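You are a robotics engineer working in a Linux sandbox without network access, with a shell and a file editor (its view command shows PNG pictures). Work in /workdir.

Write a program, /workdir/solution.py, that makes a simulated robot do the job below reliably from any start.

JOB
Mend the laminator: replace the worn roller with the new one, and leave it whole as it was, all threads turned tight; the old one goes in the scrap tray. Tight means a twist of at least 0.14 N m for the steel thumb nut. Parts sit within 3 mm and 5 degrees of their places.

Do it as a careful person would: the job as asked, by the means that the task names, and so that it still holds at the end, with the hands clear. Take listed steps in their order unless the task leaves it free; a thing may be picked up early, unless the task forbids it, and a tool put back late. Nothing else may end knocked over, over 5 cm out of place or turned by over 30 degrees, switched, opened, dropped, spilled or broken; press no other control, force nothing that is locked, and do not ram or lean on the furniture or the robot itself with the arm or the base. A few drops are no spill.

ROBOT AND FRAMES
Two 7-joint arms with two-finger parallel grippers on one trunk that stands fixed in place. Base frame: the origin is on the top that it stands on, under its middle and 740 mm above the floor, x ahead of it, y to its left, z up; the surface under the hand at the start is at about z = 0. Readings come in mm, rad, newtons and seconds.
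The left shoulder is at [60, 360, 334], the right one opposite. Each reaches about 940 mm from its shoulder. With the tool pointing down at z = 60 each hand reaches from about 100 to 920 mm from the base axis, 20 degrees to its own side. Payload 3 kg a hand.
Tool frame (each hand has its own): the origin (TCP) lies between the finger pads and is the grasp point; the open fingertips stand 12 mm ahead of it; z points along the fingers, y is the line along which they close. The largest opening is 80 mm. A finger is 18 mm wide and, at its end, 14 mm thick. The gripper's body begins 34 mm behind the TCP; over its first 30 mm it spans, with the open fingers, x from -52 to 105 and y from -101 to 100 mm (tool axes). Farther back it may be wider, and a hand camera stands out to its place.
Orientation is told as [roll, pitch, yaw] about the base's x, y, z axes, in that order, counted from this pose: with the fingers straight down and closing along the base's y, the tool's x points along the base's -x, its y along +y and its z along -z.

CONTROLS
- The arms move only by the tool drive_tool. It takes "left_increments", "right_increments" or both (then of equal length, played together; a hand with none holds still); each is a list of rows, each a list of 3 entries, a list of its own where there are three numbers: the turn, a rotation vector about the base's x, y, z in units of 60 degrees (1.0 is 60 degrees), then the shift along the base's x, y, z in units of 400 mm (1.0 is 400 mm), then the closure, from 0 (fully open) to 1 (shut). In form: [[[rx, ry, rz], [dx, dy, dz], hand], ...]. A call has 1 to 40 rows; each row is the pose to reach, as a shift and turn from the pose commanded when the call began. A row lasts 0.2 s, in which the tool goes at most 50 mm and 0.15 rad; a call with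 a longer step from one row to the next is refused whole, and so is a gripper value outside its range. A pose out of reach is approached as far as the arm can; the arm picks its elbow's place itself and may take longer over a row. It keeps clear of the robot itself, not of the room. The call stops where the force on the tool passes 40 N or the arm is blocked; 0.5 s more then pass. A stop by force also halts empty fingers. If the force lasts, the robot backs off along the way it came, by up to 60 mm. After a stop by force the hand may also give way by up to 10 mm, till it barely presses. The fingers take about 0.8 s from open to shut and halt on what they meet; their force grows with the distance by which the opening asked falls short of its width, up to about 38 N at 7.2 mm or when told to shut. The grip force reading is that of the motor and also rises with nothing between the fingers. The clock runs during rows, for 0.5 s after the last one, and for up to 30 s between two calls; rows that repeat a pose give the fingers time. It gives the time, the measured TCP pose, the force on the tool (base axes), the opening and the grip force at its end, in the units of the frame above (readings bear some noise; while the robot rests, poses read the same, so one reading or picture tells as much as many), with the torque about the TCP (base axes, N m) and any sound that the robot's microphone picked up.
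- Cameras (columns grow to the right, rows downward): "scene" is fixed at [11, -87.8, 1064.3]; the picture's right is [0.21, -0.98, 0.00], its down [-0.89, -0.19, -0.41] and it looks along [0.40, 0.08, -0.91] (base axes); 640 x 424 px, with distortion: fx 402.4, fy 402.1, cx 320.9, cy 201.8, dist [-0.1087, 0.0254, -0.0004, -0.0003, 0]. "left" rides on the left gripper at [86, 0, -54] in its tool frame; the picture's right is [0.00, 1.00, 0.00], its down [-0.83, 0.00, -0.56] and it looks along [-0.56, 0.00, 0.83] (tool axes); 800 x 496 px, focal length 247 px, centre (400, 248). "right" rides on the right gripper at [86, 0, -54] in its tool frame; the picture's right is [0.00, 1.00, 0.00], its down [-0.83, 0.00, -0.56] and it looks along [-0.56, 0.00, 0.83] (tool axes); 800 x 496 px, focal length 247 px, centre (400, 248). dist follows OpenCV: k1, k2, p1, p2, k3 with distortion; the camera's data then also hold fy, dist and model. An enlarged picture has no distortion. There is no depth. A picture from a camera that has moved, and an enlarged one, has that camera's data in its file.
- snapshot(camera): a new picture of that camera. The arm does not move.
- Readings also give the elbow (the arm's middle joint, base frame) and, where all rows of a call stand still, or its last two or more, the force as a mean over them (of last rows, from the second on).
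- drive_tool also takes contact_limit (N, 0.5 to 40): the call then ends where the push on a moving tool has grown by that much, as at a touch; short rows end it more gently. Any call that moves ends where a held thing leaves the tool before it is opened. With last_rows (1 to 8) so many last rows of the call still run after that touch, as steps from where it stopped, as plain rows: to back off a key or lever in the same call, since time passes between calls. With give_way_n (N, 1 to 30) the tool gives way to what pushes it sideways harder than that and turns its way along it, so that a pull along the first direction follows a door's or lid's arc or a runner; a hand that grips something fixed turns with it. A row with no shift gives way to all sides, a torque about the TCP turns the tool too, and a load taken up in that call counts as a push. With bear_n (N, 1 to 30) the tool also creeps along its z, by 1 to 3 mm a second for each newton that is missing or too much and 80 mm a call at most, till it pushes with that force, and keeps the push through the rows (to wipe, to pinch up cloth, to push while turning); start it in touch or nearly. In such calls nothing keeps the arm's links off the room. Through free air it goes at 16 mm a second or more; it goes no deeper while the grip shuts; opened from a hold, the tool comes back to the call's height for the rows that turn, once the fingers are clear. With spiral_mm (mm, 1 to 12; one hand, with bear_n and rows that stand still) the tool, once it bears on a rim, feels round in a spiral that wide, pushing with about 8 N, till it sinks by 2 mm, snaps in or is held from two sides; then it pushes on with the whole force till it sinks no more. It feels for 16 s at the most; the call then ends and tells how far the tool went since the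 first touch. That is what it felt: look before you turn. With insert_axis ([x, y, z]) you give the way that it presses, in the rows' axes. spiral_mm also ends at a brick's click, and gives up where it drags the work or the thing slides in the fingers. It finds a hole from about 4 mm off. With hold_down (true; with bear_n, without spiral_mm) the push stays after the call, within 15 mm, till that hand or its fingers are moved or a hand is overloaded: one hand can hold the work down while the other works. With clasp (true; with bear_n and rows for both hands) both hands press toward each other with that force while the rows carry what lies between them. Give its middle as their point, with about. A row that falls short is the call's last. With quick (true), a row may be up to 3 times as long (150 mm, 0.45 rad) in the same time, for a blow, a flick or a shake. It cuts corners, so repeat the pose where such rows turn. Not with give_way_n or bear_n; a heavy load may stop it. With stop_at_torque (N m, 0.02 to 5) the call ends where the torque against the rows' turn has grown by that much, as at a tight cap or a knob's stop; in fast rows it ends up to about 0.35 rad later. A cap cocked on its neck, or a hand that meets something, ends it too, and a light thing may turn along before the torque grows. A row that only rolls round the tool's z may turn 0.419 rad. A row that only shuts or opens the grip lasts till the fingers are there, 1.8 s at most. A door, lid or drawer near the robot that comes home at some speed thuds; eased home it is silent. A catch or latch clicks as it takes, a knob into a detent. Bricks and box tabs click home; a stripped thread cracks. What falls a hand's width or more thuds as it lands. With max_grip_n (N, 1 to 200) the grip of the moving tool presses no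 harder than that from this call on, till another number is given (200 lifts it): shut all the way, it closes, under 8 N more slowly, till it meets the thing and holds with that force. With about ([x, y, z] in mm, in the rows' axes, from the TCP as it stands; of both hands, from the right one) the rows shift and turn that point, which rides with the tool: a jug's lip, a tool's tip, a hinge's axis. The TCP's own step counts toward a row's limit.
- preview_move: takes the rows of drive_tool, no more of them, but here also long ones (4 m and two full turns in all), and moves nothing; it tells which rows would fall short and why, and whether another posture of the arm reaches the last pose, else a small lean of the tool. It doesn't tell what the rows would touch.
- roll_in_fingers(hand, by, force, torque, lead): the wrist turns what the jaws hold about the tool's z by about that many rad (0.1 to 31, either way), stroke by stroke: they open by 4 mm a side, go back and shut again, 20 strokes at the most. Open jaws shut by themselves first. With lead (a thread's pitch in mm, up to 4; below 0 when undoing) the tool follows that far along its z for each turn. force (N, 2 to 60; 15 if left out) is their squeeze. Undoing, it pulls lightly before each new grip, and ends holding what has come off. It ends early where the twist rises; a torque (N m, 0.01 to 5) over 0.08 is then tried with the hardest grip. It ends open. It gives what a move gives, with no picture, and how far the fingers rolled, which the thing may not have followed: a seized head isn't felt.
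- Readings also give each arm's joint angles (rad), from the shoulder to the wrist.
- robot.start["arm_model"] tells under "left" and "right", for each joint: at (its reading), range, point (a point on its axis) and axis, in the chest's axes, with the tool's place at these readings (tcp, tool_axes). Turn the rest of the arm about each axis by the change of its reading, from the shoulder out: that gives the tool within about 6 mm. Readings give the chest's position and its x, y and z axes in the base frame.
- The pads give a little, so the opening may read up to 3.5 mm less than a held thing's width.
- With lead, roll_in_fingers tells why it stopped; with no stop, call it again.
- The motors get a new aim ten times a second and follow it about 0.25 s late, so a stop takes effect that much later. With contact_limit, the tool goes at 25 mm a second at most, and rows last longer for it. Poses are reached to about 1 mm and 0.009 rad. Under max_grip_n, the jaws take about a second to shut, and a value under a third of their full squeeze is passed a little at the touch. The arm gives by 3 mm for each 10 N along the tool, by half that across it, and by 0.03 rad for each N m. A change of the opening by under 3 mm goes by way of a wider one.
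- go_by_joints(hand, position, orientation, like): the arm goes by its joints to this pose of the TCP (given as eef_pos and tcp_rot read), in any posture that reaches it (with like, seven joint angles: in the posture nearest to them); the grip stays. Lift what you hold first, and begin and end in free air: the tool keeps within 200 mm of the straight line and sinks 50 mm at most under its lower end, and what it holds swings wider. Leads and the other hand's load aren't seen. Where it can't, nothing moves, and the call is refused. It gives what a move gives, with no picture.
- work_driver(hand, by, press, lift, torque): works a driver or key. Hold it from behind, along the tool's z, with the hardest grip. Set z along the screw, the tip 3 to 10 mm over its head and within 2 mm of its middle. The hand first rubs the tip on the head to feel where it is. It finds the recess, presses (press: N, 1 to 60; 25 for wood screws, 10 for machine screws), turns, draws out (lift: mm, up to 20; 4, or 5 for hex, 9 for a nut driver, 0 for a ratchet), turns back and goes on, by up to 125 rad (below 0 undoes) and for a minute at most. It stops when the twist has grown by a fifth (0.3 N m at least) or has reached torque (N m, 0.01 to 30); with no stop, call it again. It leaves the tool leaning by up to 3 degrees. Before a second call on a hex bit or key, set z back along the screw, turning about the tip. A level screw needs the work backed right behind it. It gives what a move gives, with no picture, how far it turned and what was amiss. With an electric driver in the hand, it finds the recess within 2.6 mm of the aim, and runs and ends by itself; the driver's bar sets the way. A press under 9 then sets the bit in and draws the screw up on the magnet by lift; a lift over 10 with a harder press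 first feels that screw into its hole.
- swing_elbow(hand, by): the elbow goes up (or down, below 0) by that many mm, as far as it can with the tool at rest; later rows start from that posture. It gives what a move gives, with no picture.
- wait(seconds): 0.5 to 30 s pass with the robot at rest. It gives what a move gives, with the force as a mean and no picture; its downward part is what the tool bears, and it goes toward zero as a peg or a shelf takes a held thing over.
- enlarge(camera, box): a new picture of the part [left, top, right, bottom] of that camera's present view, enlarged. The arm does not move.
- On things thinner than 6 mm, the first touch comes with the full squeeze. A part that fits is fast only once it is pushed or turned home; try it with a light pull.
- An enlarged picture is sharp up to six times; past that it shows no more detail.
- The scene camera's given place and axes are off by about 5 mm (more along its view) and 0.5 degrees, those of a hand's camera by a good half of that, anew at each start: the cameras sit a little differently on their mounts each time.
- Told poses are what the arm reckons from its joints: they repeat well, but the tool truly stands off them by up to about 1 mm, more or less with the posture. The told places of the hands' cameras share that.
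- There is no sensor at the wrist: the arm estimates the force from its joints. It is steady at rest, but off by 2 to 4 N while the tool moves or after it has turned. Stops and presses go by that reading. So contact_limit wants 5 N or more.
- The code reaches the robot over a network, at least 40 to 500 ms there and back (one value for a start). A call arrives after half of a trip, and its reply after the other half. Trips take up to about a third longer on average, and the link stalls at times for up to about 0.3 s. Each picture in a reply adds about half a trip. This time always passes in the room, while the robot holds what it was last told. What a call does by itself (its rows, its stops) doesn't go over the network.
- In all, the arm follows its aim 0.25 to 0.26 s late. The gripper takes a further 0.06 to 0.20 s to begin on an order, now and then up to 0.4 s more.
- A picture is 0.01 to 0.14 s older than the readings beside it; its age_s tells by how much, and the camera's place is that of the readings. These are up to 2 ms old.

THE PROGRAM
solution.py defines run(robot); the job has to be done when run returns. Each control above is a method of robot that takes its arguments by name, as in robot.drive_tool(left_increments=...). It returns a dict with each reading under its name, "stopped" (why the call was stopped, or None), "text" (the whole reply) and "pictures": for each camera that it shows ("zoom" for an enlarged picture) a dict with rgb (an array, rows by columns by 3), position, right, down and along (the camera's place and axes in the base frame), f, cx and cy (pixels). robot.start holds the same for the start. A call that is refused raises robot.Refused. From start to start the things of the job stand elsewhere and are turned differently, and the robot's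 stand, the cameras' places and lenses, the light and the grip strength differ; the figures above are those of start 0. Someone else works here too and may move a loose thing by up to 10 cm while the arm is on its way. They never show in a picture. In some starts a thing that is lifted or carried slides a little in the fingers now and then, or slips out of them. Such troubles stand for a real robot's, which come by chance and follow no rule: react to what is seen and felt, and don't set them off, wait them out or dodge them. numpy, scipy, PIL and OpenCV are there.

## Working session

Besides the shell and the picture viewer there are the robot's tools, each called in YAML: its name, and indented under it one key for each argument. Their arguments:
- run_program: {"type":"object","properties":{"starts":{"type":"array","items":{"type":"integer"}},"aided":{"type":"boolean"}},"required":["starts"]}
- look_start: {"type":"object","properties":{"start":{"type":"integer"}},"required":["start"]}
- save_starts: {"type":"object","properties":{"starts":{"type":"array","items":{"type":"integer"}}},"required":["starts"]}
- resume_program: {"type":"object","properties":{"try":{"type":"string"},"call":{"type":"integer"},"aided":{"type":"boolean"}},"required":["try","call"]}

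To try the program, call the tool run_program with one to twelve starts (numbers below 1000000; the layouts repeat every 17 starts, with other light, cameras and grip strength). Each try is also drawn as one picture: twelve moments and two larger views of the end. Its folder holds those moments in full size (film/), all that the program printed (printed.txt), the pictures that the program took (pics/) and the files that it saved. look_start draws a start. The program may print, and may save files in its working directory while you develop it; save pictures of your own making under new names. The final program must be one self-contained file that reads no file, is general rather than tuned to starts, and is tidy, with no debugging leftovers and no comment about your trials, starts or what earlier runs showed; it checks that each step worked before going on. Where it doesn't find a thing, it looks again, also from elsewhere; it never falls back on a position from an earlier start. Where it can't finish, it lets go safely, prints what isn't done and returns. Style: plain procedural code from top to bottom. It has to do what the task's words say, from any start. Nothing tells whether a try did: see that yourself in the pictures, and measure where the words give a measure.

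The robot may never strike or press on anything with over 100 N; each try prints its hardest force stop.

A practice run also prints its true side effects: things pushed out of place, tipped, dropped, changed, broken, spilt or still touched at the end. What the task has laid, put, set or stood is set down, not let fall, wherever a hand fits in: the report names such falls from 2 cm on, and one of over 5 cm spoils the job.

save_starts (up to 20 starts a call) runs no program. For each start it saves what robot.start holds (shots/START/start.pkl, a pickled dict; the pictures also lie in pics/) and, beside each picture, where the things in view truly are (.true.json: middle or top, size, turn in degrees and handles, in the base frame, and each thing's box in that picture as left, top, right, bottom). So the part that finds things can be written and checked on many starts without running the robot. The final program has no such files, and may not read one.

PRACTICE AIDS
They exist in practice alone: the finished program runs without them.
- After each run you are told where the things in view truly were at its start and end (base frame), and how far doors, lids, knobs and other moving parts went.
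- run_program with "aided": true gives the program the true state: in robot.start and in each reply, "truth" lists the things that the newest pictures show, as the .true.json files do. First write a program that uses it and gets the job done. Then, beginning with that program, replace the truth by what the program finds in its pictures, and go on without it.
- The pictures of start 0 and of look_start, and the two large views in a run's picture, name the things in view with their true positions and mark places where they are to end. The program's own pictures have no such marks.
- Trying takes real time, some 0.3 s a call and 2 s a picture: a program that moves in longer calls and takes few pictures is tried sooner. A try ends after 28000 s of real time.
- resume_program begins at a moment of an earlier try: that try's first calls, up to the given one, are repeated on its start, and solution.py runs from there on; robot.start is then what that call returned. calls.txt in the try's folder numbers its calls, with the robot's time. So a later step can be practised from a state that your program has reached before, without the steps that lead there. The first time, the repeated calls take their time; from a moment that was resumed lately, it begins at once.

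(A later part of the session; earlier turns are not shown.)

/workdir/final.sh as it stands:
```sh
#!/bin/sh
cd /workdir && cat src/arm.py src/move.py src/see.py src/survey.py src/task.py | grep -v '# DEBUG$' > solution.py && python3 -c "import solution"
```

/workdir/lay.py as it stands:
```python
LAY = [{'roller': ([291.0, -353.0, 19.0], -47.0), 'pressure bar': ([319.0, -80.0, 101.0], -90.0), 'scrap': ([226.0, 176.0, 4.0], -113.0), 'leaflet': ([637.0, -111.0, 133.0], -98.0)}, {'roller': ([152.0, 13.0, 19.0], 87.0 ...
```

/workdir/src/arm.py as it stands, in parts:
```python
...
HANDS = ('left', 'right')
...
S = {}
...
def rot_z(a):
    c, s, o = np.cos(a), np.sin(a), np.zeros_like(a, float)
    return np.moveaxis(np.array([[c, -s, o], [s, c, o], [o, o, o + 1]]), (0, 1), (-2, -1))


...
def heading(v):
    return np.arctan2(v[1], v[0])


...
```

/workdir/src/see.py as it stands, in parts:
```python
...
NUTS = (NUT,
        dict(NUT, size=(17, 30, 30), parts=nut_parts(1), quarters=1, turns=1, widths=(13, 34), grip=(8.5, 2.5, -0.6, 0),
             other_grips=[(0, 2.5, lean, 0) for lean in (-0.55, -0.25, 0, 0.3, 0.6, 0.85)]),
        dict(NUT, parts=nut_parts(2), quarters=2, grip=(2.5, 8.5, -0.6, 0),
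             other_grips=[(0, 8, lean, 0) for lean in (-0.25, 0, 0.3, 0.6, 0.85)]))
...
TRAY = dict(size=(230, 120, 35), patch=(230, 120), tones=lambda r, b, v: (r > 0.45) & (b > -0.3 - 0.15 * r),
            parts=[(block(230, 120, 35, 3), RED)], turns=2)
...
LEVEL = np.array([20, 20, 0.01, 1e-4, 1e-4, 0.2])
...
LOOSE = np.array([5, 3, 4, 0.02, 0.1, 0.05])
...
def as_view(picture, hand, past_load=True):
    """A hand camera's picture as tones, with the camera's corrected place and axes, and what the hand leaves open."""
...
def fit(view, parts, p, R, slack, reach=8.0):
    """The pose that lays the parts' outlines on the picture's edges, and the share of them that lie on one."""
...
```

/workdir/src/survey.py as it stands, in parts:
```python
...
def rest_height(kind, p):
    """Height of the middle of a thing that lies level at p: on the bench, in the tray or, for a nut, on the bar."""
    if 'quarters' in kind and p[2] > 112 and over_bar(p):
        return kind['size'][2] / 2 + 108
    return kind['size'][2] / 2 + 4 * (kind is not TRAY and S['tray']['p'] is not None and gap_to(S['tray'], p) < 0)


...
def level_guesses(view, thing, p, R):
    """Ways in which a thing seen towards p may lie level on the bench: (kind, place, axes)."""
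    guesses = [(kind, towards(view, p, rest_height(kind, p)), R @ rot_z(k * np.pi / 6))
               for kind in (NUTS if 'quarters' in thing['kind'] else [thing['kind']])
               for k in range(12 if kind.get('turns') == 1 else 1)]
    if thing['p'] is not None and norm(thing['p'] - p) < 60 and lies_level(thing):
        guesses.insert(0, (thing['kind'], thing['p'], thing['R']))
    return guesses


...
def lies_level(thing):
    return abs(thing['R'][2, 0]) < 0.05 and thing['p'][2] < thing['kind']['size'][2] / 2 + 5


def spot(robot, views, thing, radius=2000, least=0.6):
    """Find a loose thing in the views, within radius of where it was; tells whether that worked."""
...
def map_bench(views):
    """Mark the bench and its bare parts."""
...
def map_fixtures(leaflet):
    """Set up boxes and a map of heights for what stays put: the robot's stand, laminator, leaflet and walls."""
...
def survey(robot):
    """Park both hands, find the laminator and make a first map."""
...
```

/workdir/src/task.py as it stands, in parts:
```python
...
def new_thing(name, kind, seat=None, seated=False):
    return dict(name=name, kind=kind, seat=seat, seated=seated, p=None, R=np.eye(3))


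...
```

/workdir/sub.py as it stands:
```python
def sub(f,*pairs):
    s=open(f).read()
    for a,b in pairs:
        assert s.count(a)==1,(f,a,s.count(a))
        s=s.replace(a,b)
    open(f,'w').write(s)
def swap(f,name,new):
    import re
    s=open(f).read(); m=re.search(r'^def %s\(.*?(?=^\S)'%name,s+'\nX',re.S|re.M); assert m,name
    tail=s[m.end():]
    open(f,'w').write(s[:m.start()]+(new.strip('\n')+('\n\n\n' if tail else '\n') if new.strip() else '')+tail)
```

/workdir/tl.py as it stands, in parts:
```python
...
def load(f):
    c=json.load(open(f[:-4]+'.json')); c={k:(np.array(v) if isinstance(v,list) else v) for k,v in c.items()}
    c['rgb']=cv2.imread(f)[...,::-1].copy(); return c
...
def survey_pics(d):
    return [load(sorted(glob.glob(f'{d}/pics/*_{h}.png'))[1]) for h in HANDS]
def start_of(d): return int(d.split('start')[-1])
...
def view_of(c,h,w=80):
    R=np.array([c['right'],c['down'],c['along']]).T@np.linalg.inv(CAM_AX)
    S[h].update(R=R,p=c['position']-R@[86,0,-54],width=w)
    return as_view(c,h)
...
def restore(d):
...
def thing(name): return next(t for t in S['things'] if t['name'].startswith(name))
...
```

```bash
cd /workdir; cat > t58.py <<'E'
from tl import *
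d='runs/037_start143'; restore(d)
vs=[view_of(c,h) for c,h in zip(survey_pics(d),HANDS)]
S['frame']=S['left']['frame']; map_bench(vs)
S['tray']=dict(new_thing('tray',TRAY),p=A(261,275,17),R=rot_z(rad(-78)))
nut=dict(new_thing('first nut',NUTS[1],A(98,0,15.5)),p=A(349,-244,15),R=rot_z(rad(-30)))
S['things']=[S['tray'],nut]
c0,yaw=LAY[start_of(d)%17]['leaflet']; R=rot_z(rad(yaw+90)); map_fixtures((A(*c0)*[1,1,0]-96.5*R[:,0],R))
def log(*a): print('   ',*a)
class Fake:
    def enlarge(self,camera,box): print('  box',box); return dict(pictures=dict(zoom=load(f'{d}/pics/{self.z}_zoom.png')))
f=Fake()
for names,z,r in ((['350_right'],351,130),(['355_left','356_right'],357,2000),(['362_left'],363,130)):
    f.z=z; vs=[view_of(load(f'{d}/pics/{n}.png'),n.split('_')[1]) for n in names]
    print(names,spot(f,vs,nut,r),nut['kind']['quarters'],nut['p'].round(1),np.degrees(heading(nut['R'][:,0])).round(),nut['R'][2,0])
for w in (48,46,50):
    c=load(f'{d}/pics/366_left.png'); v=view_of(c,'left',w); print(S['left']['p'])
    seen,_,sup=fit(v,nut['kind']['parts'],nut['p'],nut['R'],LEVEL if lies_level(nut) else LOOSE,6); print(sup,(seen-nut['p']).round(1))
rng=np.random.default_rng(0)
for k in range(12):
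    dp=rng.normal(0,1,3)*[1,1,0]; R=rot_z(rng.normal(0,.08))@nut['R']
    seen,_,sup=fit(v,nut['kind']['parts'],nut['p']+dp,R,LEVEL,6); print(dp.round(1),'%.2f'%sup,(seen-nut['p']-dp).round(1))
E
python3 t58.py
```

```text
  box [255, 245, 518, 408]Traceback (most recent call last):
  File "/workdir/t58.py", line 15, in <module>
    print(names,spot(f,vs,nut,r),nut['kind']['quarters'],nut['p'].round(1),np.degrees(heading(nut['R'][:,0])).round(),nut['R'][2,0])
                ~~~~^^^^^^^^^^^^
  File "<string>", line 143, in spot
  File "<string>", line 128, in best_pose
  File "<string>", line 42, in open_bench
  File "<string>", line 7, in gap_to
KeyError: 'kind'
```

```bash
cd /workdir; sed -i "s/S\['frame'\]=S\['left'\]\['frame'\]; map_bench/S['frame']=dict(S['left']['frame'],kind=MACHINE); map_bench/" t58.py; python3 t58.py
```

```text
  box [255, 245, 518, 408]
['350_right'] True 1 [ 347.2 -245.5   15. ] -30.0 0.0
  box [367, 192, 500, 275]
['355_left', '356_right'] True 1 [ 347.2 -245.    11.1] -28.0 0.0
  box [233, 39, 575, 251]
['362_left'] True 1 [ 348.4 -244.5   15. ] -30.0 0.0
[ 347.78 -244.03   14.52]
0.765625 [-0.9  0.3  0. ]
[ 347.78 -244.03   14.52]
0.765625 [-0.9  0.3  0. ]
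[ 347.78 -244.03   14.52]
0.765625 [-0.9  0.3  0. ]
[ 0.1 -0.1  0. ] 0.78 [-1.   0.4  0. ]
[-0.5  0.4  0. ] 0.77 [-0.3 -0.1  0. ]
[-0.7 -1.3 -0. ] 0.77 [-0.2  1.6  0. ]
[-2.3 -0.2 -0. ] 0.77 [1.5 0.5 0. ]
[-0.5 -0.3  0. ] 0.77 [-0.3  0.6  0. ]
[-0.1  1.4 -0. ] 0.77 [-0.8 -1.1  0. ]
[ 0.9  0.1 -0. ] 0.77 [-1.8  0.2  0. ]
[-0.5  0.2 -0. ] 0.77 [-0.4  0.1  0. ]
[-0.2  0.5  0. ] 0.78 [-0.7 -0.2  0. ]
[-0.7 -0.1  0. ] 0.78 [-0.2  0.4  0. ]
[-1.3  1.5  0. ] 0.77 [ 0.4 -1.2  0. ]
[ 0.3 -0.3  0. ] 0.79 [-1.1  0.6  0. ]
```

```bash
cd /workdir; cat >> t58.py <<'E'
print('low pose')
v=as_view(load(f'{d}/pics/363_zoom.png'),'left'); view_of(load(f'{d}/pics/362_left.png'),'left'); v=as_view(load(f'{d}/pics/363_zoom.png'),'left')
for z in (11.1,12,13,15):
    p,R,s=fit(v,NUTS[1]['parts'],A(347.2,-245,z),nut['R'],LEVEL,12)
    view_of(load(f'{d}/pics/366_left.png'),'left',48); v2=view_of(load(f'{d}/pics/366_left.png'),'left',48)
    seen,_,sup=fit(v2,NUTS[1]['parts'],p,R,LEVEL,6); print(z,'hover %.2f'%s,p.round(1),'at grip %.2f'%sup,(seen-p).round(1))
E
python3 t58.py | sed -n '/low pose/,$p'
```

```text
low pose
11.1 hover 0.91 [ 346.8 -243.8   11.1] at grip 0.36 [-2.   6.1  0. ]
12 hover 0.90 [ 347.2 -243.9   12. ] at grip 0.44 [-5.4  3.9  0. ]
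13 hover 0.92 [ 347.6 -244.1   13. ] at grip 0.57 [-3.8  2.1  0. ]
15 hover 0.91 [ 348.4 -244.5   15. ] at grip 0.77 [-0.9  0.3  0. ]
```

```bash
cd /workdir; python3 - <<'E'
from sub import *
sub('src/survey.py',
("        guesses.insert(0, (thing['kind'], thing['p'], thing['R']))","        guesses.insert(0, (thing['kind'], np.r_[thing['p'][:2], rest_height(thing['kind'], thing['p'])], thing['R']))"))
E
python3 t58.py | sed -n 1,8p; ./final.sh; python3 lint.py | grep -v shadows; cp solution.py old/final_2.py
```

```text
  box [255, 245, 518, 408]
['350_right'] True 1 [ 347.2 -245.5   15. ] -30.0 0.0
  box [367, 192, 500, 275]
['355_left', '356_right'] True 1 [ 347.2 -245.    11.1] -28.0 0.0
  box [233, 39, 575, 251]
['362_left'] True 1 [ 348.4 -244.5   15. ] -30.0 0.0
[ 347.78 -244.03   14.52]
0.765625 [-0.9  0.3  0. ]
unused globals {'run'}
keys never read []
longest line 129
```

run_program:
  starts: [154,155,156,157,158,159,160,161,162,163,164,165]

```text
start 154: the program ran to its end; ended at 1321 s after 379 calls; force stops 0; side effects: none; picture: runs/038_start154/film.png
truly, at the start (base frame, mm): roller middle [152.0, 13.0, 19.0], turned 87.0 degrees; pressure bar middle [319.0, 70.0, 101.0], turned -90.0 degrees; steel thumb nut middle [319.0, 168.0, 117.0], turned -90.0 degrees; steel thumb nut middle [319.0, -28.0, 117.0], turned -90.0 degrees; worn roller middle [319.0, 70.0, 75.0], turned -90.0 degrees; scrap top [233.0, 291.0, 4.0], turned -119.0 degrees; leaflet middle [608.0, 91.0, 133.0], turned -107.0 degrees
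truly, at the end (base frame, mm): roller middle [319.0, 69.0, 75.0], turned 90.0 degrees; pressure bar middle [319.0, 69.0, 101.0], turned -90.0 degrees; steel thumb nut middle [319.0, 168.0, 117.0], turned 119.0 degrees; steel thumb nut middle [319.0, -28.0, 117.0], turned 71.0 degrees; worn roller middle [242.0, 307.0, 23.0], turned 48.0 degrees; scrap top [233.0, 291.0, 4.0], turned -119.0 degrees
Trying again: the left arm found no clear way
Done.

start 155: the program ran to its end; ended at 1446 s after 446 calls; force stops 0; side effects: none; picture: runs/038_start155/film.png
truly, at the start (base frame, mm): roller middle [162.0, -67.0, 19.0], turned 85.0 degrees; pressure bar middle [319.0, -30.0, 101.0], turned -90.0 degrees; steel thumb nut middle [319.0, 68.0, 117.0], turned -90.0 degrees; steel thumb nut middle [319.0, -128.0, 117.0], turned -90.0 degrees; worn roller middle [319.0, -30.0, 75.0], turned -90.0 degrees; scrap top [249.0, 175.0, 4.0], turned 16.0 degrees; leaflet middle [549.0, 42.0, 133.0], turned -90.0 degrees; scrap tray middle [249.0, 175.0, 18.0], turned 16.0 degrees
truly, at the end (base frame, mm): roller middle [319.0, -30.0, 75.0], turned 90.0 degrees; pressure bar middle [319.0, -30.0, 101.0], turned -89.0 degrees; steel thumb nut middle [319.0, 68.0, 117.0], turned 179.0 degrees; steel thumb nut middle [319.0, -128.0, 117.0], turned 44.0 degrees; worn roller middle [232.0, 168.0, 23.0], turned 2.0 degrees; scrap top [249.0, 176.0, 4.0], turned 16.0 degrees
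Trying again: the left hand fell short: stopped in row 12 (left hand): the held thing left the tool; the commanded pose is now the measured one
Done.

start 156: the program ran to its end; ended at 1247 s after 322 calls; force stops 0; side effects: none; picture: runs/038_start156/film.png
truly, at the start (base frame, mm): roller middle [305.0, -397.0, 19.0], turned 162.0 degrees; pressure bar middle [319.0, -130.0, 101.0], turned -90.0 degrees; steel thumb nut middle [319.0, -32.0, 117.0], turned -90.0 degrees; steel thumb nut middle [319.0, -228.0, 117.0], turned -90.0 degrees; worn roller middle [319.0, -130.0, 75.0], turned -90.0 degrees; scrap top [198.0, 149.0, 4.0], turned -56.0 degrees; leaflet middle [607.0, -126.0, 133.0], turned -108.0 degrees
truly, at the end (base frame, mm): roller middle [319.0, -131.0, 75.0], turned -90.0 degrees; pressure bar middle [319.0, -129.0, 101.0], turned -91.0 degrees; steel thumb nut middle [319.0, -32.0, 117.0], turned -45.0 degrees; steel thumb nut middle [319.0, -228.0, 117.0], turned -16.0 degrees; worn roller middle [207.0, 137.0, 23.0], turned -56.0 degrees; scrap top [198.0, 150.0, 4.0], turned -56.0 degrees
Done.

start 157: the program ran to its end; ended at 1270 s after 357 calls; force stops 0; side effects: none; picture: runs/038_start157/film.png
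truly, at the start (base frame, mm): roller middle [113.0, -184.0, 19.0], turned -59.0 degrees; pressure bar middle [269.0, -180.0, 101.0], turned -90.0 degrees; steel thumb nut middle [269.0, -82.0, 117.0], turned -90.0 degrees; steel thumb nut middle [269.0, -278.0, 117.0], turned -90.0 degrees; worn roller middle [269.0, -180.0, 75.0], turned -90.0 degrees; scrap top [159.0, 122.0, 4.0], turned -91.0 degrees; leaflet middle [479.0, -152.0, 133.0], turned -76.0 degrees
truly, at the end (base frame, mm): roller middle [269.0, -180.0, 75.0], turned 90.0 degrees; pressure bar middle [269.0, -180.0, 101.0], turned -89.0 degrees; steel thumb nut middle [269.0, -82.0, 117.0], turned -135.0 degrees; steel thumb nut middle [269.0, -278.0, 117.0], turned -120.0 degrees; worn roller middle [157.0, 140.0, 23.0], turned 75.0 degrees; scrap top [158.0, 122.0, 4.0], turned -91.0 degrees
Done.

start 158: the program ran to its end; ended at 1281 s after 338 calls; force stops 0; side effects: none; picture: runs/038_start158/film.png
truly, at the start (base frame, mm): roller middle [323.0, -496.0, 19.0], turned 79.0 degrees; pressure bar middle [319.0, -130.0, 101.0], turned -90.0 degrees; steel thumb nut middle [319.0, -32.0, 117.0], turned -90.0 degrees; steel thumb nut middle [319.0, -228.0, 117.0], turned -90.0 degrees; worn roller middle [319.0, -130.0, 75.0], turned -90.0 degrees; scrap top [228.0, 185.0, 4.0], turned -123.0 degrees; leaflet middle [557.0, -131.0, 133.0], turned -94.0 degrees
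truly, at the end (base frame, mm): roller middle [319.0, -130.0, 75.0], turned -90.0 degrees; pressure bar middle [318.0, -131.0, 101.0], turned -90.0 degrees; steel thumb nut middle [319.0, -32.0, 117.0], turned -45.0 degrees; steel thumb nut middle [319.0, -228.0, 117.0], turned 149.0 degrees; worn roller middle [219.0, 173.0, 23.0], turned -123.0 degrees; scrap top [228.0, 185.0, 4.0], turned -123.0 degrees
Done.

start 159: the program ran to its end; ended at 1279 s after 328 calls; force stops 0; side effects: none; picture: runs/038_start159/film.png
truly, at the start (base frame, mm): roller middle [449.0, -271.0, 19.0], turned -38.0 degrees; pressure bar middle [319.0, 20.0, 101.0], turned -90.0 degrees; steel thumb nut middle [319.0, 118.0, 117.0], turned -90.0 degrees; steel thumb nut middle [319.0, -78.0, 117.0], turned -90.0 degrees; worn roller middle [319.0, 20.0, 75.0], turned -90.0 degrees; scrap top [314.0, 338.0, 4.0], turned -81.0 degrees; leaflet middle [583.0, 58.0, 133.0], turned -107.0 degrees
truly, at the end (base frame, mm): roller middle [319.0, 19.0, 75.0], turned 90.0 degrees; pressure bar middle [318.0, 20.0, 101.0], turned -90.0 degrees; steel thumb nut middle [319.0, 118.0, 117.0], turned 43.0 degrees; steel thumb nut middle [319.0, -78.0, 117.0], turned -75.0 degrees; worn roller middle [318.0, 321.0, 23.0], turned 86.0 degrees; scrap top [314.0, 338.0, 4.0], turned -81.0 degrees
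Done.

start 160: the program ran to its end; ended at 1283 s after 336 calls; force stops 0; side effects: none; picture: runs/038_start160/film.png
truly, at the start (base frame, mm): roller middle [433.0, -286.0, 19.0], turned 51.0 degrees; pressure bar middle [319.0, -30.0, 101.0], turned -90.0 degrees; steel thumb nut middle [319.0, 68.0, 117.0], turned -90.0 degrees; steel thumb nut middle [319.0, -128.0, 117.0], turned -90.0 degrees; worn roller middle [319.0, -30.0, 75.0], turned -90.0 degrees; scrap top [261.0, 275.0, 4.0], turned -78.0 degrees; leaflet middle [526.0, 80.0, 133.0], turned -100.0 degrees; scrap tray middle [261.0, 275.0, 18.0], turned -78.0 degrees
truly, at the end (base frame, mm): roller middle [319.0, -31.0, 75.0], turned 90.0 degrees; pressure bar middle [319.0, -30.0, 101.0], turned -89.0 degrees; steel thumb nut middle [319.0, 68.0, 117.0], turned -106.0 degrees; steel thumb nut middle [319.0, -128.0, 117.0], turned 68.0 degrees; worn roller middle [262.0, 259.0, 23.0], turned -78.0 degrees; scrap top [261.0, 276.0, 4.0], turned -78.0 degrees
Done.

start 161: the program ran to its end; ended at 1206 s after 320 calls; force stops 0; side effects: none; picture: runs/038_start161/film.png
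truly, at the start (base frame, mm): roller middle [422.0, -224.0, 19.0], turned -130.0 degrees; pressure bar middle [319.0, 70.0, 101.0], turned -90.0 degrees; steel thumb nut middle [319.0, 168.0, 117.0], turned -90.0 degrees; steel thumb nut middle [319.0, -28.0, 117.0], turned -90.0 degrees; worn roller middle [319.0, 70.0, 75.0], turned -90.0 degrees; scrap top [261.0, 347.0, 4.0], turned -93.0 degrees; leaflet middle [524.0, 178.0, 133.0], turned -98.0 degrees; scrap tray middle [261.0, 347.0, 18.0], turned -93.0 degrees
truly, at the end (base frame, mm): roller middle [319.0, 69.0, 75.0], turned -90.0 degrees; pressure bar middle [319.0, 71.0, 101.0], turned -89.0 degrees; steel thumb nut middle [319.0, 168.0, 117.0], turned 14.0 degrees; steel thumb nut middle [319.0, -28.0, 117.0], turned 74.0 degrees; worn roller middle [259.0, 330.0, 23.0], turned 101.0 degrees; scrap top [261.0, 347.0, 4.0], turned -93.0 degrees
Done.

start 162: the program ran to its end; ended at 1513 s after 458 calls; force stops 0; side effects: none; picture: runs/038_start162/film.png
truly, at the start (base frame, mm): roller middle [228.0, -471.0, 19.0], turned 140.0 degrees; pressure bar middle [319.0, -230.0, 101.0], turned -90.0 degrees; steel thumb nut middle [319.0, -132.0, 117.0], turned -90.0 degrees; steel thumb nut middle [319.0, -328.0, 117.0], turned -90.0 degrees; worn roller middle [319.0, -230.0, 75.0], turned -90.0 degrees; scrap top [240.0, 42.0, 4.0], turned -79.0 degrees; leaflet middle [633.0, -337.0, 133.0], turned -91.0 degrees
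truly, at the end (base frame, mm): roller middle [319.0, -230.0, 75.0], turned 90.0 degrees; pressure bar middle [319.0, -229.0, 101.0], turned -89.0 degrees; steel thumb nut middle [319.0, -132.0, 117.0], turned -11.0 degrees; steel thumb nut middle [319.0, -328.0, 117.0], turned -33.0 degrees; worn roller middle [236.0, 55.0, 23.0], turned -79.0 degrees; scrap top [240.0, 43.0, 4.0], turned -79.0 degrees
Trying again: the left arm was stopped on its way: stopped (left hand): the held thing left the tool; the commanded pose is now the measured one
Trying again: the left hand fell short: stopped in row 11 (left hand): the held thing left the tool; the commanded pose is now the measured one
Done.

start 163: the program ran to its end; ended at 1315 s after 345 calls; force stops 0; side effects: none; picture: runs/038_start163/film.png
truly, at the start (base frame, mm): roller middle [295.0, -401.0, 19.0], turned -83.0 degrees; pressure bar middle [319.0, -130.0, 101.0], turned -90.0 degrees; steel thumb nut middle [319.0, -32.0, 117.0], turned -90.0 degrees; steel thumb nut middle [319.0, -228.0, 117.0], turned -90.0 degrees; worn roller middle [319.0, -130.0, 75.0], turned -90.0 degrees; scrap top [403.0, 152.0, 4.0], turned -90.0 degrees; leaflet middle [588.0, -259.0, 133.0], turned -78.0 degrees; scrap tray middle [403.0, 152.0, 18.0], turned -90.0 degrees
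truly, at the end (base frame, mm): roller middle [319.0, -131.0, 75.0], turned 90.0 degrees; pressure bar middle [319.0, -129.0, 101.0], turned -90.0 degrees; steel thumb nut middle [319.0, -32.0, 117.0], turned 73.0 degrees; steel thumb nut middle [319.0, -228.0, 117.0], turned -69.0 degrees; worn roller middle [405.0, 134.0, 23.0], turned -90.0 degrees; scrap top [404.0, 151.0, 4.0], turned -90.0 degrees
Trying again: the second nut is not between the fingers
Done.

start 164: the program ran to its end; ended at 1393 s after 372 calls; force stops 0; side effects: none; picture: runs/038_start164/film.png
truly, at the start (base frame, mm): roller middle [197.0, -73.0, 19.0], turned 106.0 degrees; pressure bar middle [319.0, -130.0, 101.0], turned -90.0 degrees; steel thumb nut middle [319.0, -32.0, 117.0], turned -90.0 degrees; steel thumb nut middle [319.0, -228.0, 117.0], turned -90.0 degrees; worn roller middle [319.0, -130.0, 75.0], turned -90.0 degrees; scrap top [250.0, 155.0, 4.0], turned -54.0 degrees; leaflet middle [620.0, -61.0, 133.0], turned -97.0 degrees
truly, at the end (base frame, mm): roller middle [319.0, -130.0, 75.0], turned -90.0 degrees; pressure bar middle [318.0, -129.0, 101.0], turned -90.0 degrees; steel thumb nut middle [319.0, -32.0, 117.0], turned -47.0 degrees; steel thumb nut middle [319.0, -228.0, 117.0], turned 43.0 degrees; worn roller middle [263.0, 143.0, 23.0], turned -54.0 degrees; scrap top [250.0, 155.0, 4.0], turned -54.0 degrees
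Trying again: the left arm was stopped on its way: stopped (left hand): the held thing left the tool; the commanded pose is now the measured one
Done.

start 165: the program ran to its end; ended at 1430 s after 360 calls; force stops 0; side effects: none; picture: runs/038_start165/film.png
truly, at the start (base frame, mm): roller middle [212.0, -525.0, 19.0], turned 18.0 degrees; pressure bar middle [319.0, -230.0, 101.0], turned -90.0 degrees; steel thumb nut middle [319.0, -132.0, 117.0], turned -90.0 degrees; steel thumb nut middle [319.0, -328.0, 117.0], turned -90.0 degrees; worn roller middle [319.0, -230.0, 75.0], turned -90.0 degrees; scrap top [213.0, -13.0, 4.0], turned -124.0 degrees; leaflet middle [602.0, -276.0, 133.0], turned -73.0 degrees
truly, at the end (base frame, mm): roller middle [319.0, -229.0, 75.0], turned 90.0 degrees; pressure bar middle [318.0, -229.0, 101.0], turned -90.0 degrees; steel thumb nut middle [319.0, -132.0, 117.0], turned -71.0 degrees; steel thumb nut middle [319.0, -328.0, 117.0], turned -167.0 degrees; worn roller middle [224.0, 4.0, 23.0], turned -124.0 degrees; scrap top [213.0, -13.0, 4.0], turned -124.0 degrees
Done.
```

```bash
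cd /workdir; python3 - <<'E'
import cv2,numpy as np,glob,json,os
ims=[]
for s in range(154,166):
    f=sorted(glob.glob(f'runs/038_start{s}/film/*.png'))[-1]; im=cv2.resize(cv2.imread(f),(480,318),interpolation=cv2.INTER_AREA); cv2.putText(im,str(s),(5,20),0,.7,(0,255,255),2); ims.append(im)
d='runs/038_start163/pics/'
low=[f for f in sorted(glob.glob(d+'*.png')) if 'zoom' not in f and 'scene' not in f and json.load(open(f[:-4]+'.json'))['position'][2]<110]
for f in low[-3:]:
    im=cv2.resize(cv2.imread(f)[78:,85:715],(480,318),interpolation=cv2.INTER_AREA); cv2.putText(im,'163 '+os.path.basename(f),(5,20),0,.7,(0,255,255),2); ims.append(im)
cv2.imwrite('m.png',np.vstack([np.hstack(ims[k:k+3]) for k in range(0,15,3)]))
E
```

```text
(no output)
```

View /workdir/m.png

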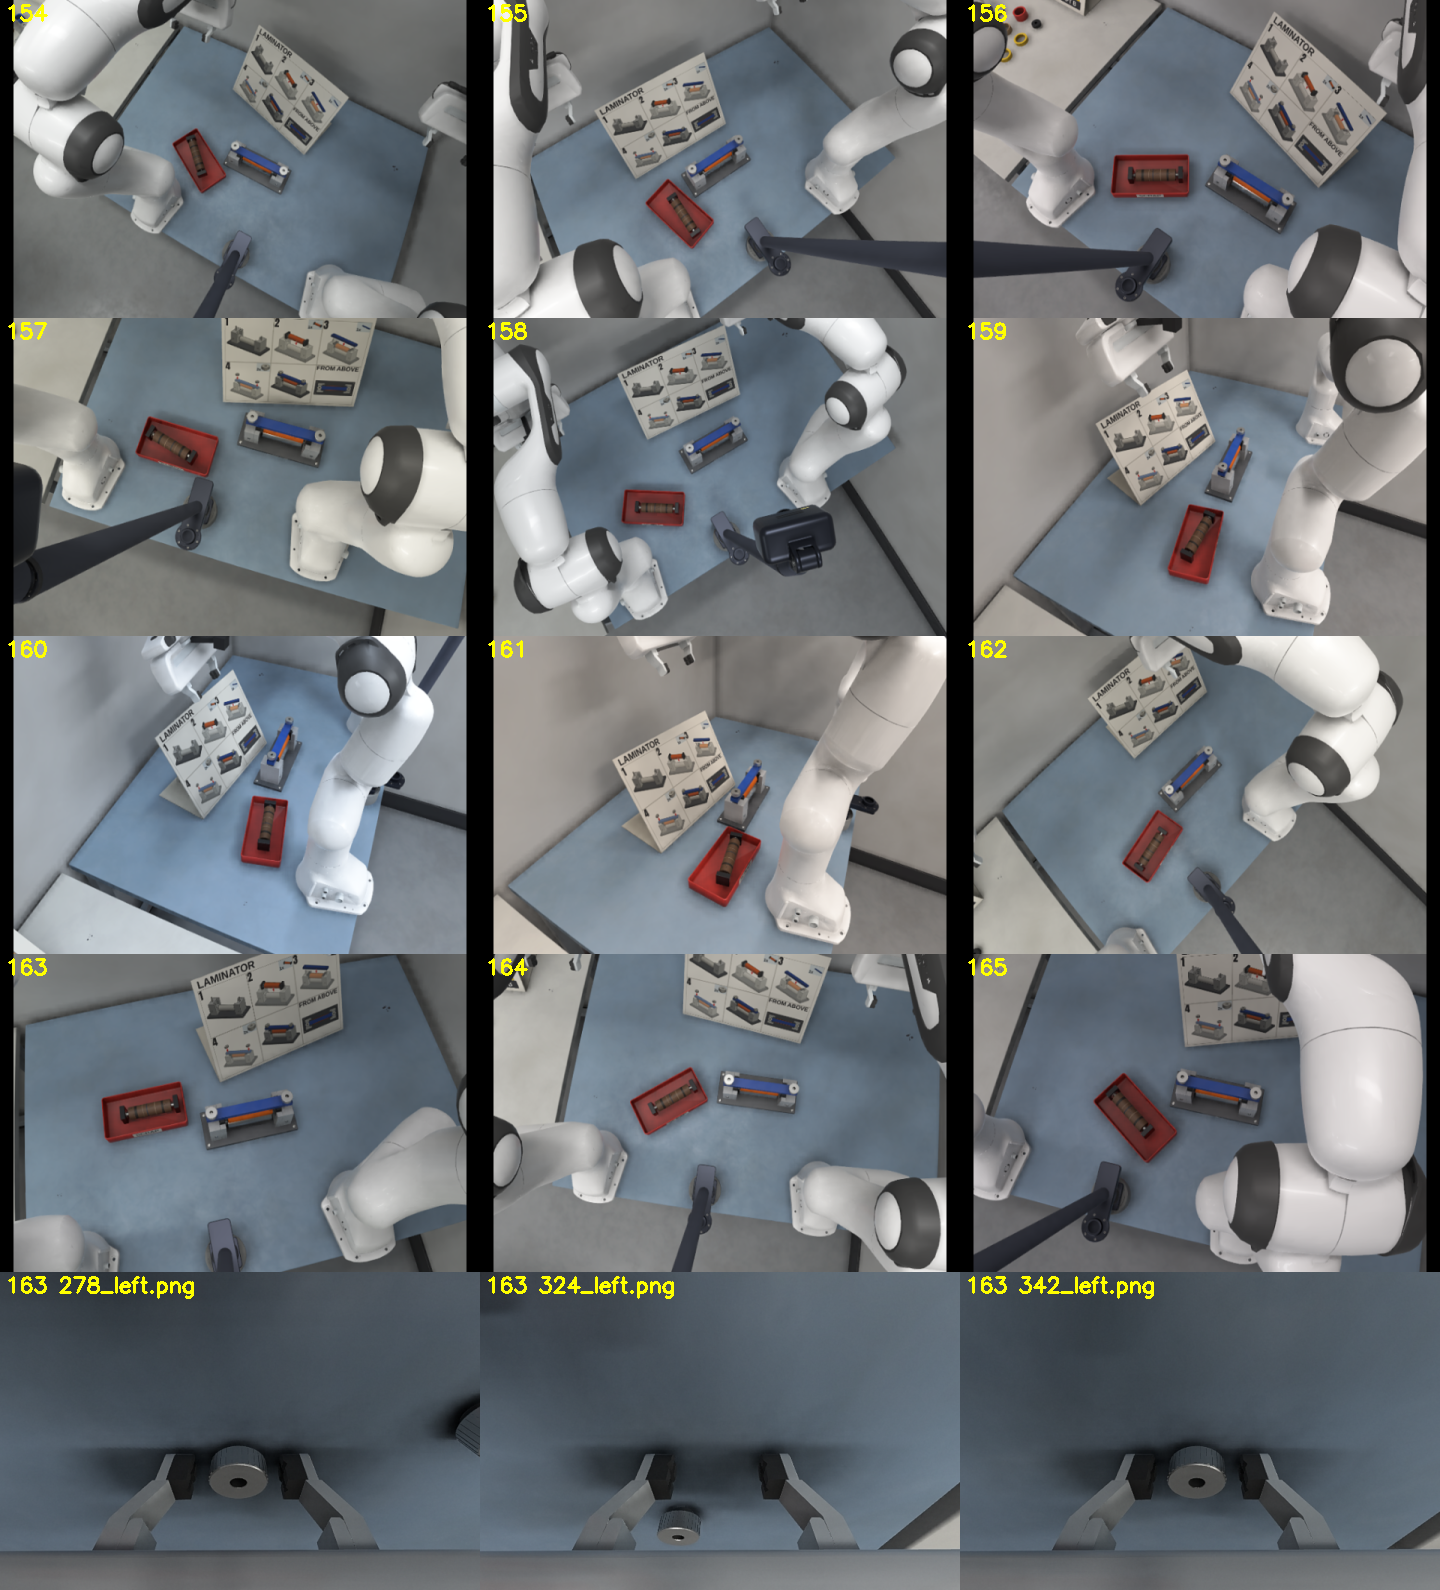

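run_program:
  starts: [166,167,168,169,170,171,172,173,174,175,176,177]

```text
start 166: the program ran to its end; ended at 1306 s after 325 calls; force stops 0; side effects: none; picture: runs/039_start166/film.png
truly, at the start (base frame, mm): roller middle [382.0, -363.0, 19.0], turned -20.0 degrees; pressure bar middle [319.0, -130.0, 101.0], turned -90.0 degrees; steel thumb nut middle [319.0, -32.0, 117.0], turned -90.0 degrees; steel thumb nut middle [319.0, -228.0, 117.0], turned -90.0 degrees; worn roller middle [319.0, -130.0, 75.0], turned -90.0 degrees; scrap top [219.0, 150.0, 4.0], turned -91.0 degrees; leaflet middle [537.0, -66.0, 133.0], turned -75.0 degrees
truly, at the end (base frame, mm): roller middle [319.0, -130.0, 75.0], turned 90.0 degrees; pressure bar middle [318.0, -129.0, 101.0], turned -90.0 degrees; steel thumb nut middle [319.0, -32.0, 117.0], turned -76.0 degrees; steel thumb nut middle [319.0, -228.0, 117.0], turned -46.0 degrees; worn roller middle [218.0, 169.0, 23.0], turned -91.0 degrees; scrap top [219.0, 151.0, 4.0], turned -91.0 degrees
Done.

start 167: the program ran to its end; ended at 1274 s after 327 calls; force stops 1, the hardest at 40 N; side effects: none; picture: runs/039_start167/film.png
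truly, at the start (base frame, mm): roller middle [298.0, -491.0, 19.0], turned 135.0 degrees; pressure bar middle [319.0, -130.0, 101.0], turned -90.0 degrees; steel thumb nut middle [319.0, -32.0, 117.0], turned -90.0 degrees; steel thumb nut middle [319.0, -228.0, 117.0], turned -90.0 degrees; worn roller middle [319.0, -130.0, 75.0], turned -90.0 degrees; scrap top [184.0, 143.0, 4.0], turned -105.0 degrees; leaflet middle [536.0, -130.0, 133.0], turned -75.0 degrees
truly, at the end (base frame, mm): roller middle [319.0, -130.0, 75.0], turned 90.0 degrees; pressure bar middle [320.0, -129.0, 101.0], turned -90.0 degrees; steel thumb nut middle [319.0, -32.0, 117.0], turned -175.0 degrees; steel thumb nut middle [319.0, -228.0, 117.0], turned -46.0 degrees; worn roller middle [191.0, 160.0, 23.0], turned -105.0 degrees; scrap top [185.0, 144.0, 4.0], turned -105.0 degrees
Done.

start 168: the program ran to its end; ended at 1392 s after 350 calls; force stops 1, the hardest at 40 N; side effects: none; picture: runs/039_start168/film.png
truly, at the start (base frame, mm): roller middle [341.0, -396.0, 19.0], turned -58.0 degrees; pressure bar middle [319.0, -30.0, 101.0], turned -90.0 degrees; steel thumb nut middle [319.0, 68.0, 117.0], turned -90.0 degrees; steel thumb nut middle [319.0, -128.0, 117.0], turned -90.0 degrees; worn roller middle [319.0, -30.0, 75.0], turned -90.0 degrees; scrap top [268.0, 237.0, 4.0], turned -73.0 degrees; leaflet middle [551.0, 10.0, 133.0], turned -105.0 degrees
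truly, at the end (base frame, mm): roller middle [319.0, -30.0, 75.0], turned -90.0 degrees; pressure bar middle [318.0, -29.0, 101.0], turned -90.0 degrees; steel thumb nut middle [319.0, 68.0, 117.0], turned 149.0 degrees; steel thumb nut middle [319.0, -128.0, 117.0], turned 32.0 degrees; worn roller middle [272.0, 219.0, 23.0], turned -73.0 degrees; scrap top [267.0, 237.0, 4.0], turned -73.0 degrees
Done.

start 169: the program ran to its end; ended at 1222 s after 320 calls; force stops 0; side effects: none; picture: runs/039_start169/film.png
truly, at the start (base frame, mm): roller middle [340.0, -419.0, 19.0], turned -50.0 degrees; pressure bar middle [319.0, -130.0, 101.0], turned -90.0 degrees; steel thumb nut middle [319.0, -32.0, 117.0], turned -90.0 degrees; steel thumb nut middle [319.0, -228.0, 117.0], turned -90.0 degrees; worn roller middle [319.0, -130.0, 75.0], turned -90.0 degrees; scrap top [175.0, 128.0, 4.0], turned -75.0 degrees; leaflet middle [623.0, -182.0, 133.0], turned -94.0 degrees
truly, at the end (base frame, mm): roller middle [319.0, -131.0, 75.0], turned -90.0 degrees; pressure bar middle [318.0, -129.0, 101.0], turned -90.0 degrees; steel thumb nut middle [319.0, -32.0, 117.0], turned 44.0 degrees; steel thumb nut middle [319.0, -228.0, 117.0], turned -121.0 degrees; worn roller middle [171.0, 145.0, 23.0], turned -74.0 degrees; scrap top [175.0, 128.0, 4.0], turned -75.0 degrees
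Done.

start 170: the program ran to its end; ended at 1324 s after 335 calls; force stops 0; side effects: none; picture: runs/039_start170/film.png
truly, at the start (base frame, mm): roller middle [291.0, -353.0, 19.0], turned -47.0 degrees; pressure bar middle [319.0, -80.0, 101.0], turned -90.0 degrees; steel thumb nut middle [319.0, 18.0, 117.0], turned -90.0 degrees; steel thumb nut middle [319.0, -178.0, 117.0], turned -90.0 degrees; worn roller middle [319.0, -80.0, 75.0], turned -90.0 degrees; scrap top [226.0, 176.0, 4.0], turned -113.0 degrees; leaflet middle [637.0, -111.0, 133.0], turned -98.0 degrees
truly, at the end (base frame, mm): roller middle [319.0, -80.0, 75.0], turned 90.0 degrees; pressure bar middle [319.0, -79.0, 101.0], turned -90.0 degrees; steel thumb nut middle [319.0, 18.0, 117.0], turned 45.0 degrees; steel thumb nut middle [319.0, -178.0, 117.0], turned 121.0 degrees; worn roller middle [219.0, 160.0, 23.0], turned -112.0 degrees; scrap top [226.0, 176.0, 4.0], turned -113.0 degrees
Trying again: the second nut is not between the fingers
Done.

start 171: the program ran to its end; ended at 1105 s after 456 calls; force stops 0; side effects: none; picture: runs/039_start171/film.png
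truly, at the start (base frame, mm): roller middle [152.0, 13.0, 19.0], turned 87.0 degrees; pressure bar middle [319.0, 70.0, 101.0], turned -90.0 degrees; steel thumb nut middle [319.0, 168.0, 117.0], turned -90.0 degrees; steel thumb nut middle [319.0, -28.0, 117.0], turned -90.0 degrees; worn roller middle [319.0, 70.0, 75.0], turned -90.0 degrees; scrap top [233.0, 291.0, 4.0], turned -119.0 degrees; leaflet middle [608.0, 92.0, 133.0], turned -107.0 degrees
truly, at the end (base frame, mm): roller middle [152.0, 13.0, 19.0], turned 87.0 degrees; pressure bar middle [504.0, -329.0, 7.0], turned -120.0 degrees; steel thumb nut middle [424.0, -209.0, 9.0], turned 65.0 degrees; steel thumb nut middle [285.0, -252.0, 9.0], turned -174.0 degrees; worn roller middle [512.0, 424.0, 19.0], turned 30.0 degrees; scrap top [233.0, 291.0, 4.0], turned -119.0 degrees
Trying again: the right arm was stopped on its way: stopped (right hand): the held thing left the tool; the commanded pose is now the measured one
Trying again: the left arm was stopped on its way: stopped (left hand): the held thing left the tool; the commanded pose is now the measured one
Trying again: the left arm was stopped on its way: stopped (left hand): the held thing left the tool; the commanded pose is now the measured one
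Trying again: the left arm found no clear way
Trying again: the left arm found no clear way
Trying again: the left arm found no clear way
Trying again: the left hand fell short: stopped in row 9 (left hand): the held thing left the tool; the commanded pose is now the measured one
Trying again: the left arm found no clear way
Trying again: the left arm found no clear way
Trying again: the left arm found no clear way
Trying again: the left arm found no clear way
Trying again: the left arm found no clear way
Stopped: the worn roller could not be brought to the tray. Not done: worn roller to the tray, new roller to the seat, bar to the seat, first nut to the seat, second nut to the seat, worn roller to the tray.

start 172: the program ran to its end; ended at 1553 s after 447 calls; force stops 0; side effects: none; picture: runs/039_start172/film.png
truly, at the start (base frame, mm): roller middle [162.0, -67.0, 19.0], turned 85.0 degrees; pressure bar middle [319.0, -30.0, 101.0], turned -90.0 degrees; steel thumb nut middle [319.0, 68.0, 117.0], turned -90.0 degrees; steel thumb nut middle [319.0, -128.0, 117.0], turned -90.0 degrees; worn roller middle [319.0, -30.0, 75.0], turned -90.0 degrees; scrap top [249.0, 175.0, 4.0], turned 16.0 degrees; leaflet middle [549.0, 42.0, 133.0], turned -90.0 degrees
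truly, at the end (base frame, mm): roller middle [319.0, -30.0, 75.0], turned 90.0 degrees; pressure bar middle [318.0, -31.0, 101.0], turned -90.0 degrees; steel thumb nut middle [319.0, 68.0, 117.0], turned 43.0 degrees; steel thumb nut middle [319.0, -128.0, 117.0], turned 73.0 degrees; worn roller middle [231.0, 171.0, 23.0], turned 3.0 degrees; scrap top [249.0, 175.0, 4.0], turned 15.0 degrees
Trying again: the bar is not where it was
Trying again: the bar is not where it was
Trying again: the bar is not where it was
Trying again: the bar is not where it was
Trying again: the bar is not where it was
Trying again: the left hand fell short: stopped in row 8 (left hand): the held thing left the tool; the commanded pose is now the measured one
Done.

start 173: the program ran to its end; ended at 1194 s after 320 calls; force stops 0; side effects: none; picture: runs/039_start173/film.png
truly, at the start (base frame, mm): roller middle [305.0, -397.0, 19.0], turned 162.0 degrees; pressure bar middle [319.0, -130.0, 101.0], turned -90.0 degrees; steel thumb nut middle [319.0, -32.0, 117.0], turned -90.0 degrees; steel thumb nut middle [319.0, -228.0, 117.0], turned -90.0 degrees; worn roller middle [319.0, -130.0, 75.0], turned -90.0 degrees; scrap top [198.0, 149.0, 4.0], turned -56.0 degrees; leaflet middle [607.0, -126.0, 133.0], turned -108.0 degrees
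truly, at the end (base frame, mm): roller middle [319.0, -131.0, 75.0], turned -90.0 degrees; pressure bar middle [319.0, -131.0, 101.0], turned -90.0 degrees; steel thumb nut middle [319.0, -32.0, 117.0], turned -46.0 degrees; steel thumb nut middle [319.0, -228.0, 117.0], turned -46.0 degrees; worn roller middle [207.0, 133.0, 23.0], turned -56.0 degrees; scrap top [198.0, 149.0, 4.0], turned -56.0 degrees
Done.

start 174: the program ran to its end; ended at 1405 s after 493 calls; force stops 0; side effects: none; picture: runs/039_start174/film.png
truly, at the start (base frame, mm): roller middle [113.0, -184.0, 19.0], turned -59.0 degrees; pressure bar middle [269.0, -180.0, 101.0], turned -90.0 degrees; steel thumb nut middle [269.0, -82.0, 117.0], turned -90.0 degrees; steel thumb nut middle [269.0, -278.0, 117.0], turned -90.0 degrees; worn roller middle [269.0, -180.0, 75.0], turned -90.0 degrees; scrap top [159.0, 122.0, 4.0], turned -91.0 degrees; leaflet middle [479.0, -152.0, 133.0], turned -76.0 degrees
truly, at the end (base frame, mm): roller middle [269.0, -180.0, 75.0], turned 90.0 degrees; pressure bar middle [268.0, -179.0, 101.0], turned -90.0 degrees; steel thumb nut middle [269.0, -82.0, 117.0], turned 14.0 degrees; steel thumb nut middle [314.0, -38.0, 11.0], turned 167.0 degrees; worn roller middle [159.0, 140.0, 23.0], turned -91.0 degrees; scrap top [159.0, 123.0, 4.0], turned -91.0 degrees
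Trying again: the left arm was stopped on its way: stopped (left hand): the held thing left the tool; the commanded pose is now the measured one
Trying again: the right arm was stopped on its way: stopped (right hand): the held thing left the tool; the commanded pose is now the measured one
Trying again: the left arm was stopped on its way: stopped (left hand): the held thing left the tool; the commanded pose is now the measured one
Trying again: the fingers did not get down round the second nut
Trying again: the left arm found no clear way
Trying again: the left arm found no clear way
Trying again: the left arm found no clear way
Trying again: the left arm found no clear way
Trying again: the left arm found no clear way
Stopped: the second nut could not be brought to the seat. Not done: second nut to the seat, worn roller to the tray.

start 175: the program ran to its end; ended at 1233 s after 339 calls; force stops 0; side effects: none; picture: runs/039_start175/film.png
truly, at the start (base frame, mm): roller middle [323.0, -496.0, 19.0], turned 79.0 degrees; pressure bar middle [319.0, -130.0, 101.0], turned -90.0 degrees; steel thumb nut middle [319.0, -32.0, 117.0], turned -90.0 degrees; steel thumb nut middle [319.0, -228.0, 117.0], turned -90.0 degrees; worn roller middle [319.0, -130.0, 75.0], turned -90.0 degrees; scrap top [228.0, 185.0, 4.0], turned -123.0 degrees; leaflet middle [557.0, -131.0, 133.0], turned -94.0 degrees
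truly, at the end (base frame, mm): roller middle [319.0, -130.0, 75.0], turned -90.0 degrees; pressure bar middle [318.0, -129.0, 101.0], turned -90.0 degrees; steel thumb nut middle [319.0, -32.0, 117.0], turned 13.0 degrees; steel thumb nut middle [319.0, -228.0, 117.0], turned -17.0 degrees; worn roller middle [216.0, 171.0, 23.0], turned -123.0 degrees; scrap top [228.0, 185.0, 4.0], turned -123.0 degrees
Done.

start 176: the program ran to its end; ended at 1265 s after 342 calls; force stops 0; side effects: none; picture: runs/039_start176/film.png
truly, at the start (base frame, mm): roller middle [449.0, -271.0, 19.0], turned -38.0 degrees; pressure bar middle [319.0, 20.0, 101.0], turned -90.0 degrees; steel thumb nut middle [319.0, 118.0, 117.0], turned -90.0 degrees; steel thumb nut middle [319.0, -78.0, 117.0], turned -90.0 degrees; worn roller middle [319.0, 20.0, 75.0], turned -90.0 degrees; scrap top [314.0, 338.0, 4.0], turned -81.0 degrees; leaflet middle [583.0, 58.0, 133.0], turned -107.0 degrees; scrap tray middle [314.0, 338.0, 18.0], turned -81.0 degrees
truly, at the end (base frame, mm): roller middle [319.0, 19.0, 75.0], turned 90.0 degrees; pressure bar middle [319.0, 19.0, 101.0], turned -91.0 degrees; steel thumb nut middle [319.0, 118.0, 117.0], turned -151.0 degrees; steel thumb nut middle [319.0, -78.0, 117.0], turned -166.0 degrees; worn roller middle [317.0, 325.0, 23.0], turned 86.0 degrees; scrap top [314.0, 339.0, 4.0], turned -81.0 degrees
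Done.

start 177: the program ran to its end; ended at 1369 s after 392 calls; force stops 0; side effects: none; picture: runs/039_start177/film.png
truly, at the start (base frame, mm): roller middle [434.0, -286.0, 19.0], turned 51.0 degrees; pressure bar middle [319.0, -30.0, 101.0], turned -90.0 degrees; steel thumb nut middle [319.0, 68.0, 117.0], turned -90.0 degrees; steel thumb nut middle [319.0, -128.0, 117.0], turned -90.0 degrees; worn roller middle [319.0, -30.0, 75.0], turned -90.0 degrees; scrap top [261.0, 275.0, 4.0], turned -78.0 degrees; leaflet middle [526.0, 80.0, 133.0], turned -100.0 degrees
truly, at the end (base frame, mm): roller middle [319.0, -31.0, 75.0], turned 90.0 degrees; pressure bar middle [318.0, -31.0, 101.0], turned -90.0 degrees; steel thumb nut middle [319.0, 68.0, 117.0], turned -76.0 degrees; steel thumb nut middle [319.0, -128.0, 117.0], turned -138.0 degrees; worn roller middle [266.0, 259.0, 23.0], turned -77.0 degrees; scrap top [261.0, 276.0, 4.0], turned -78.0 degrees
Trying again: the right hand fell short: stopped in row 2 (right hand): the force on the tool changed by as much as was asked; the commanded pose now lies on the row's line, as far along as the tool got
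Trying again: the left hand fell short: stopped in row 2 (left hand): the held thing left the tool; the commanded pose is now the measured one
Done.
```

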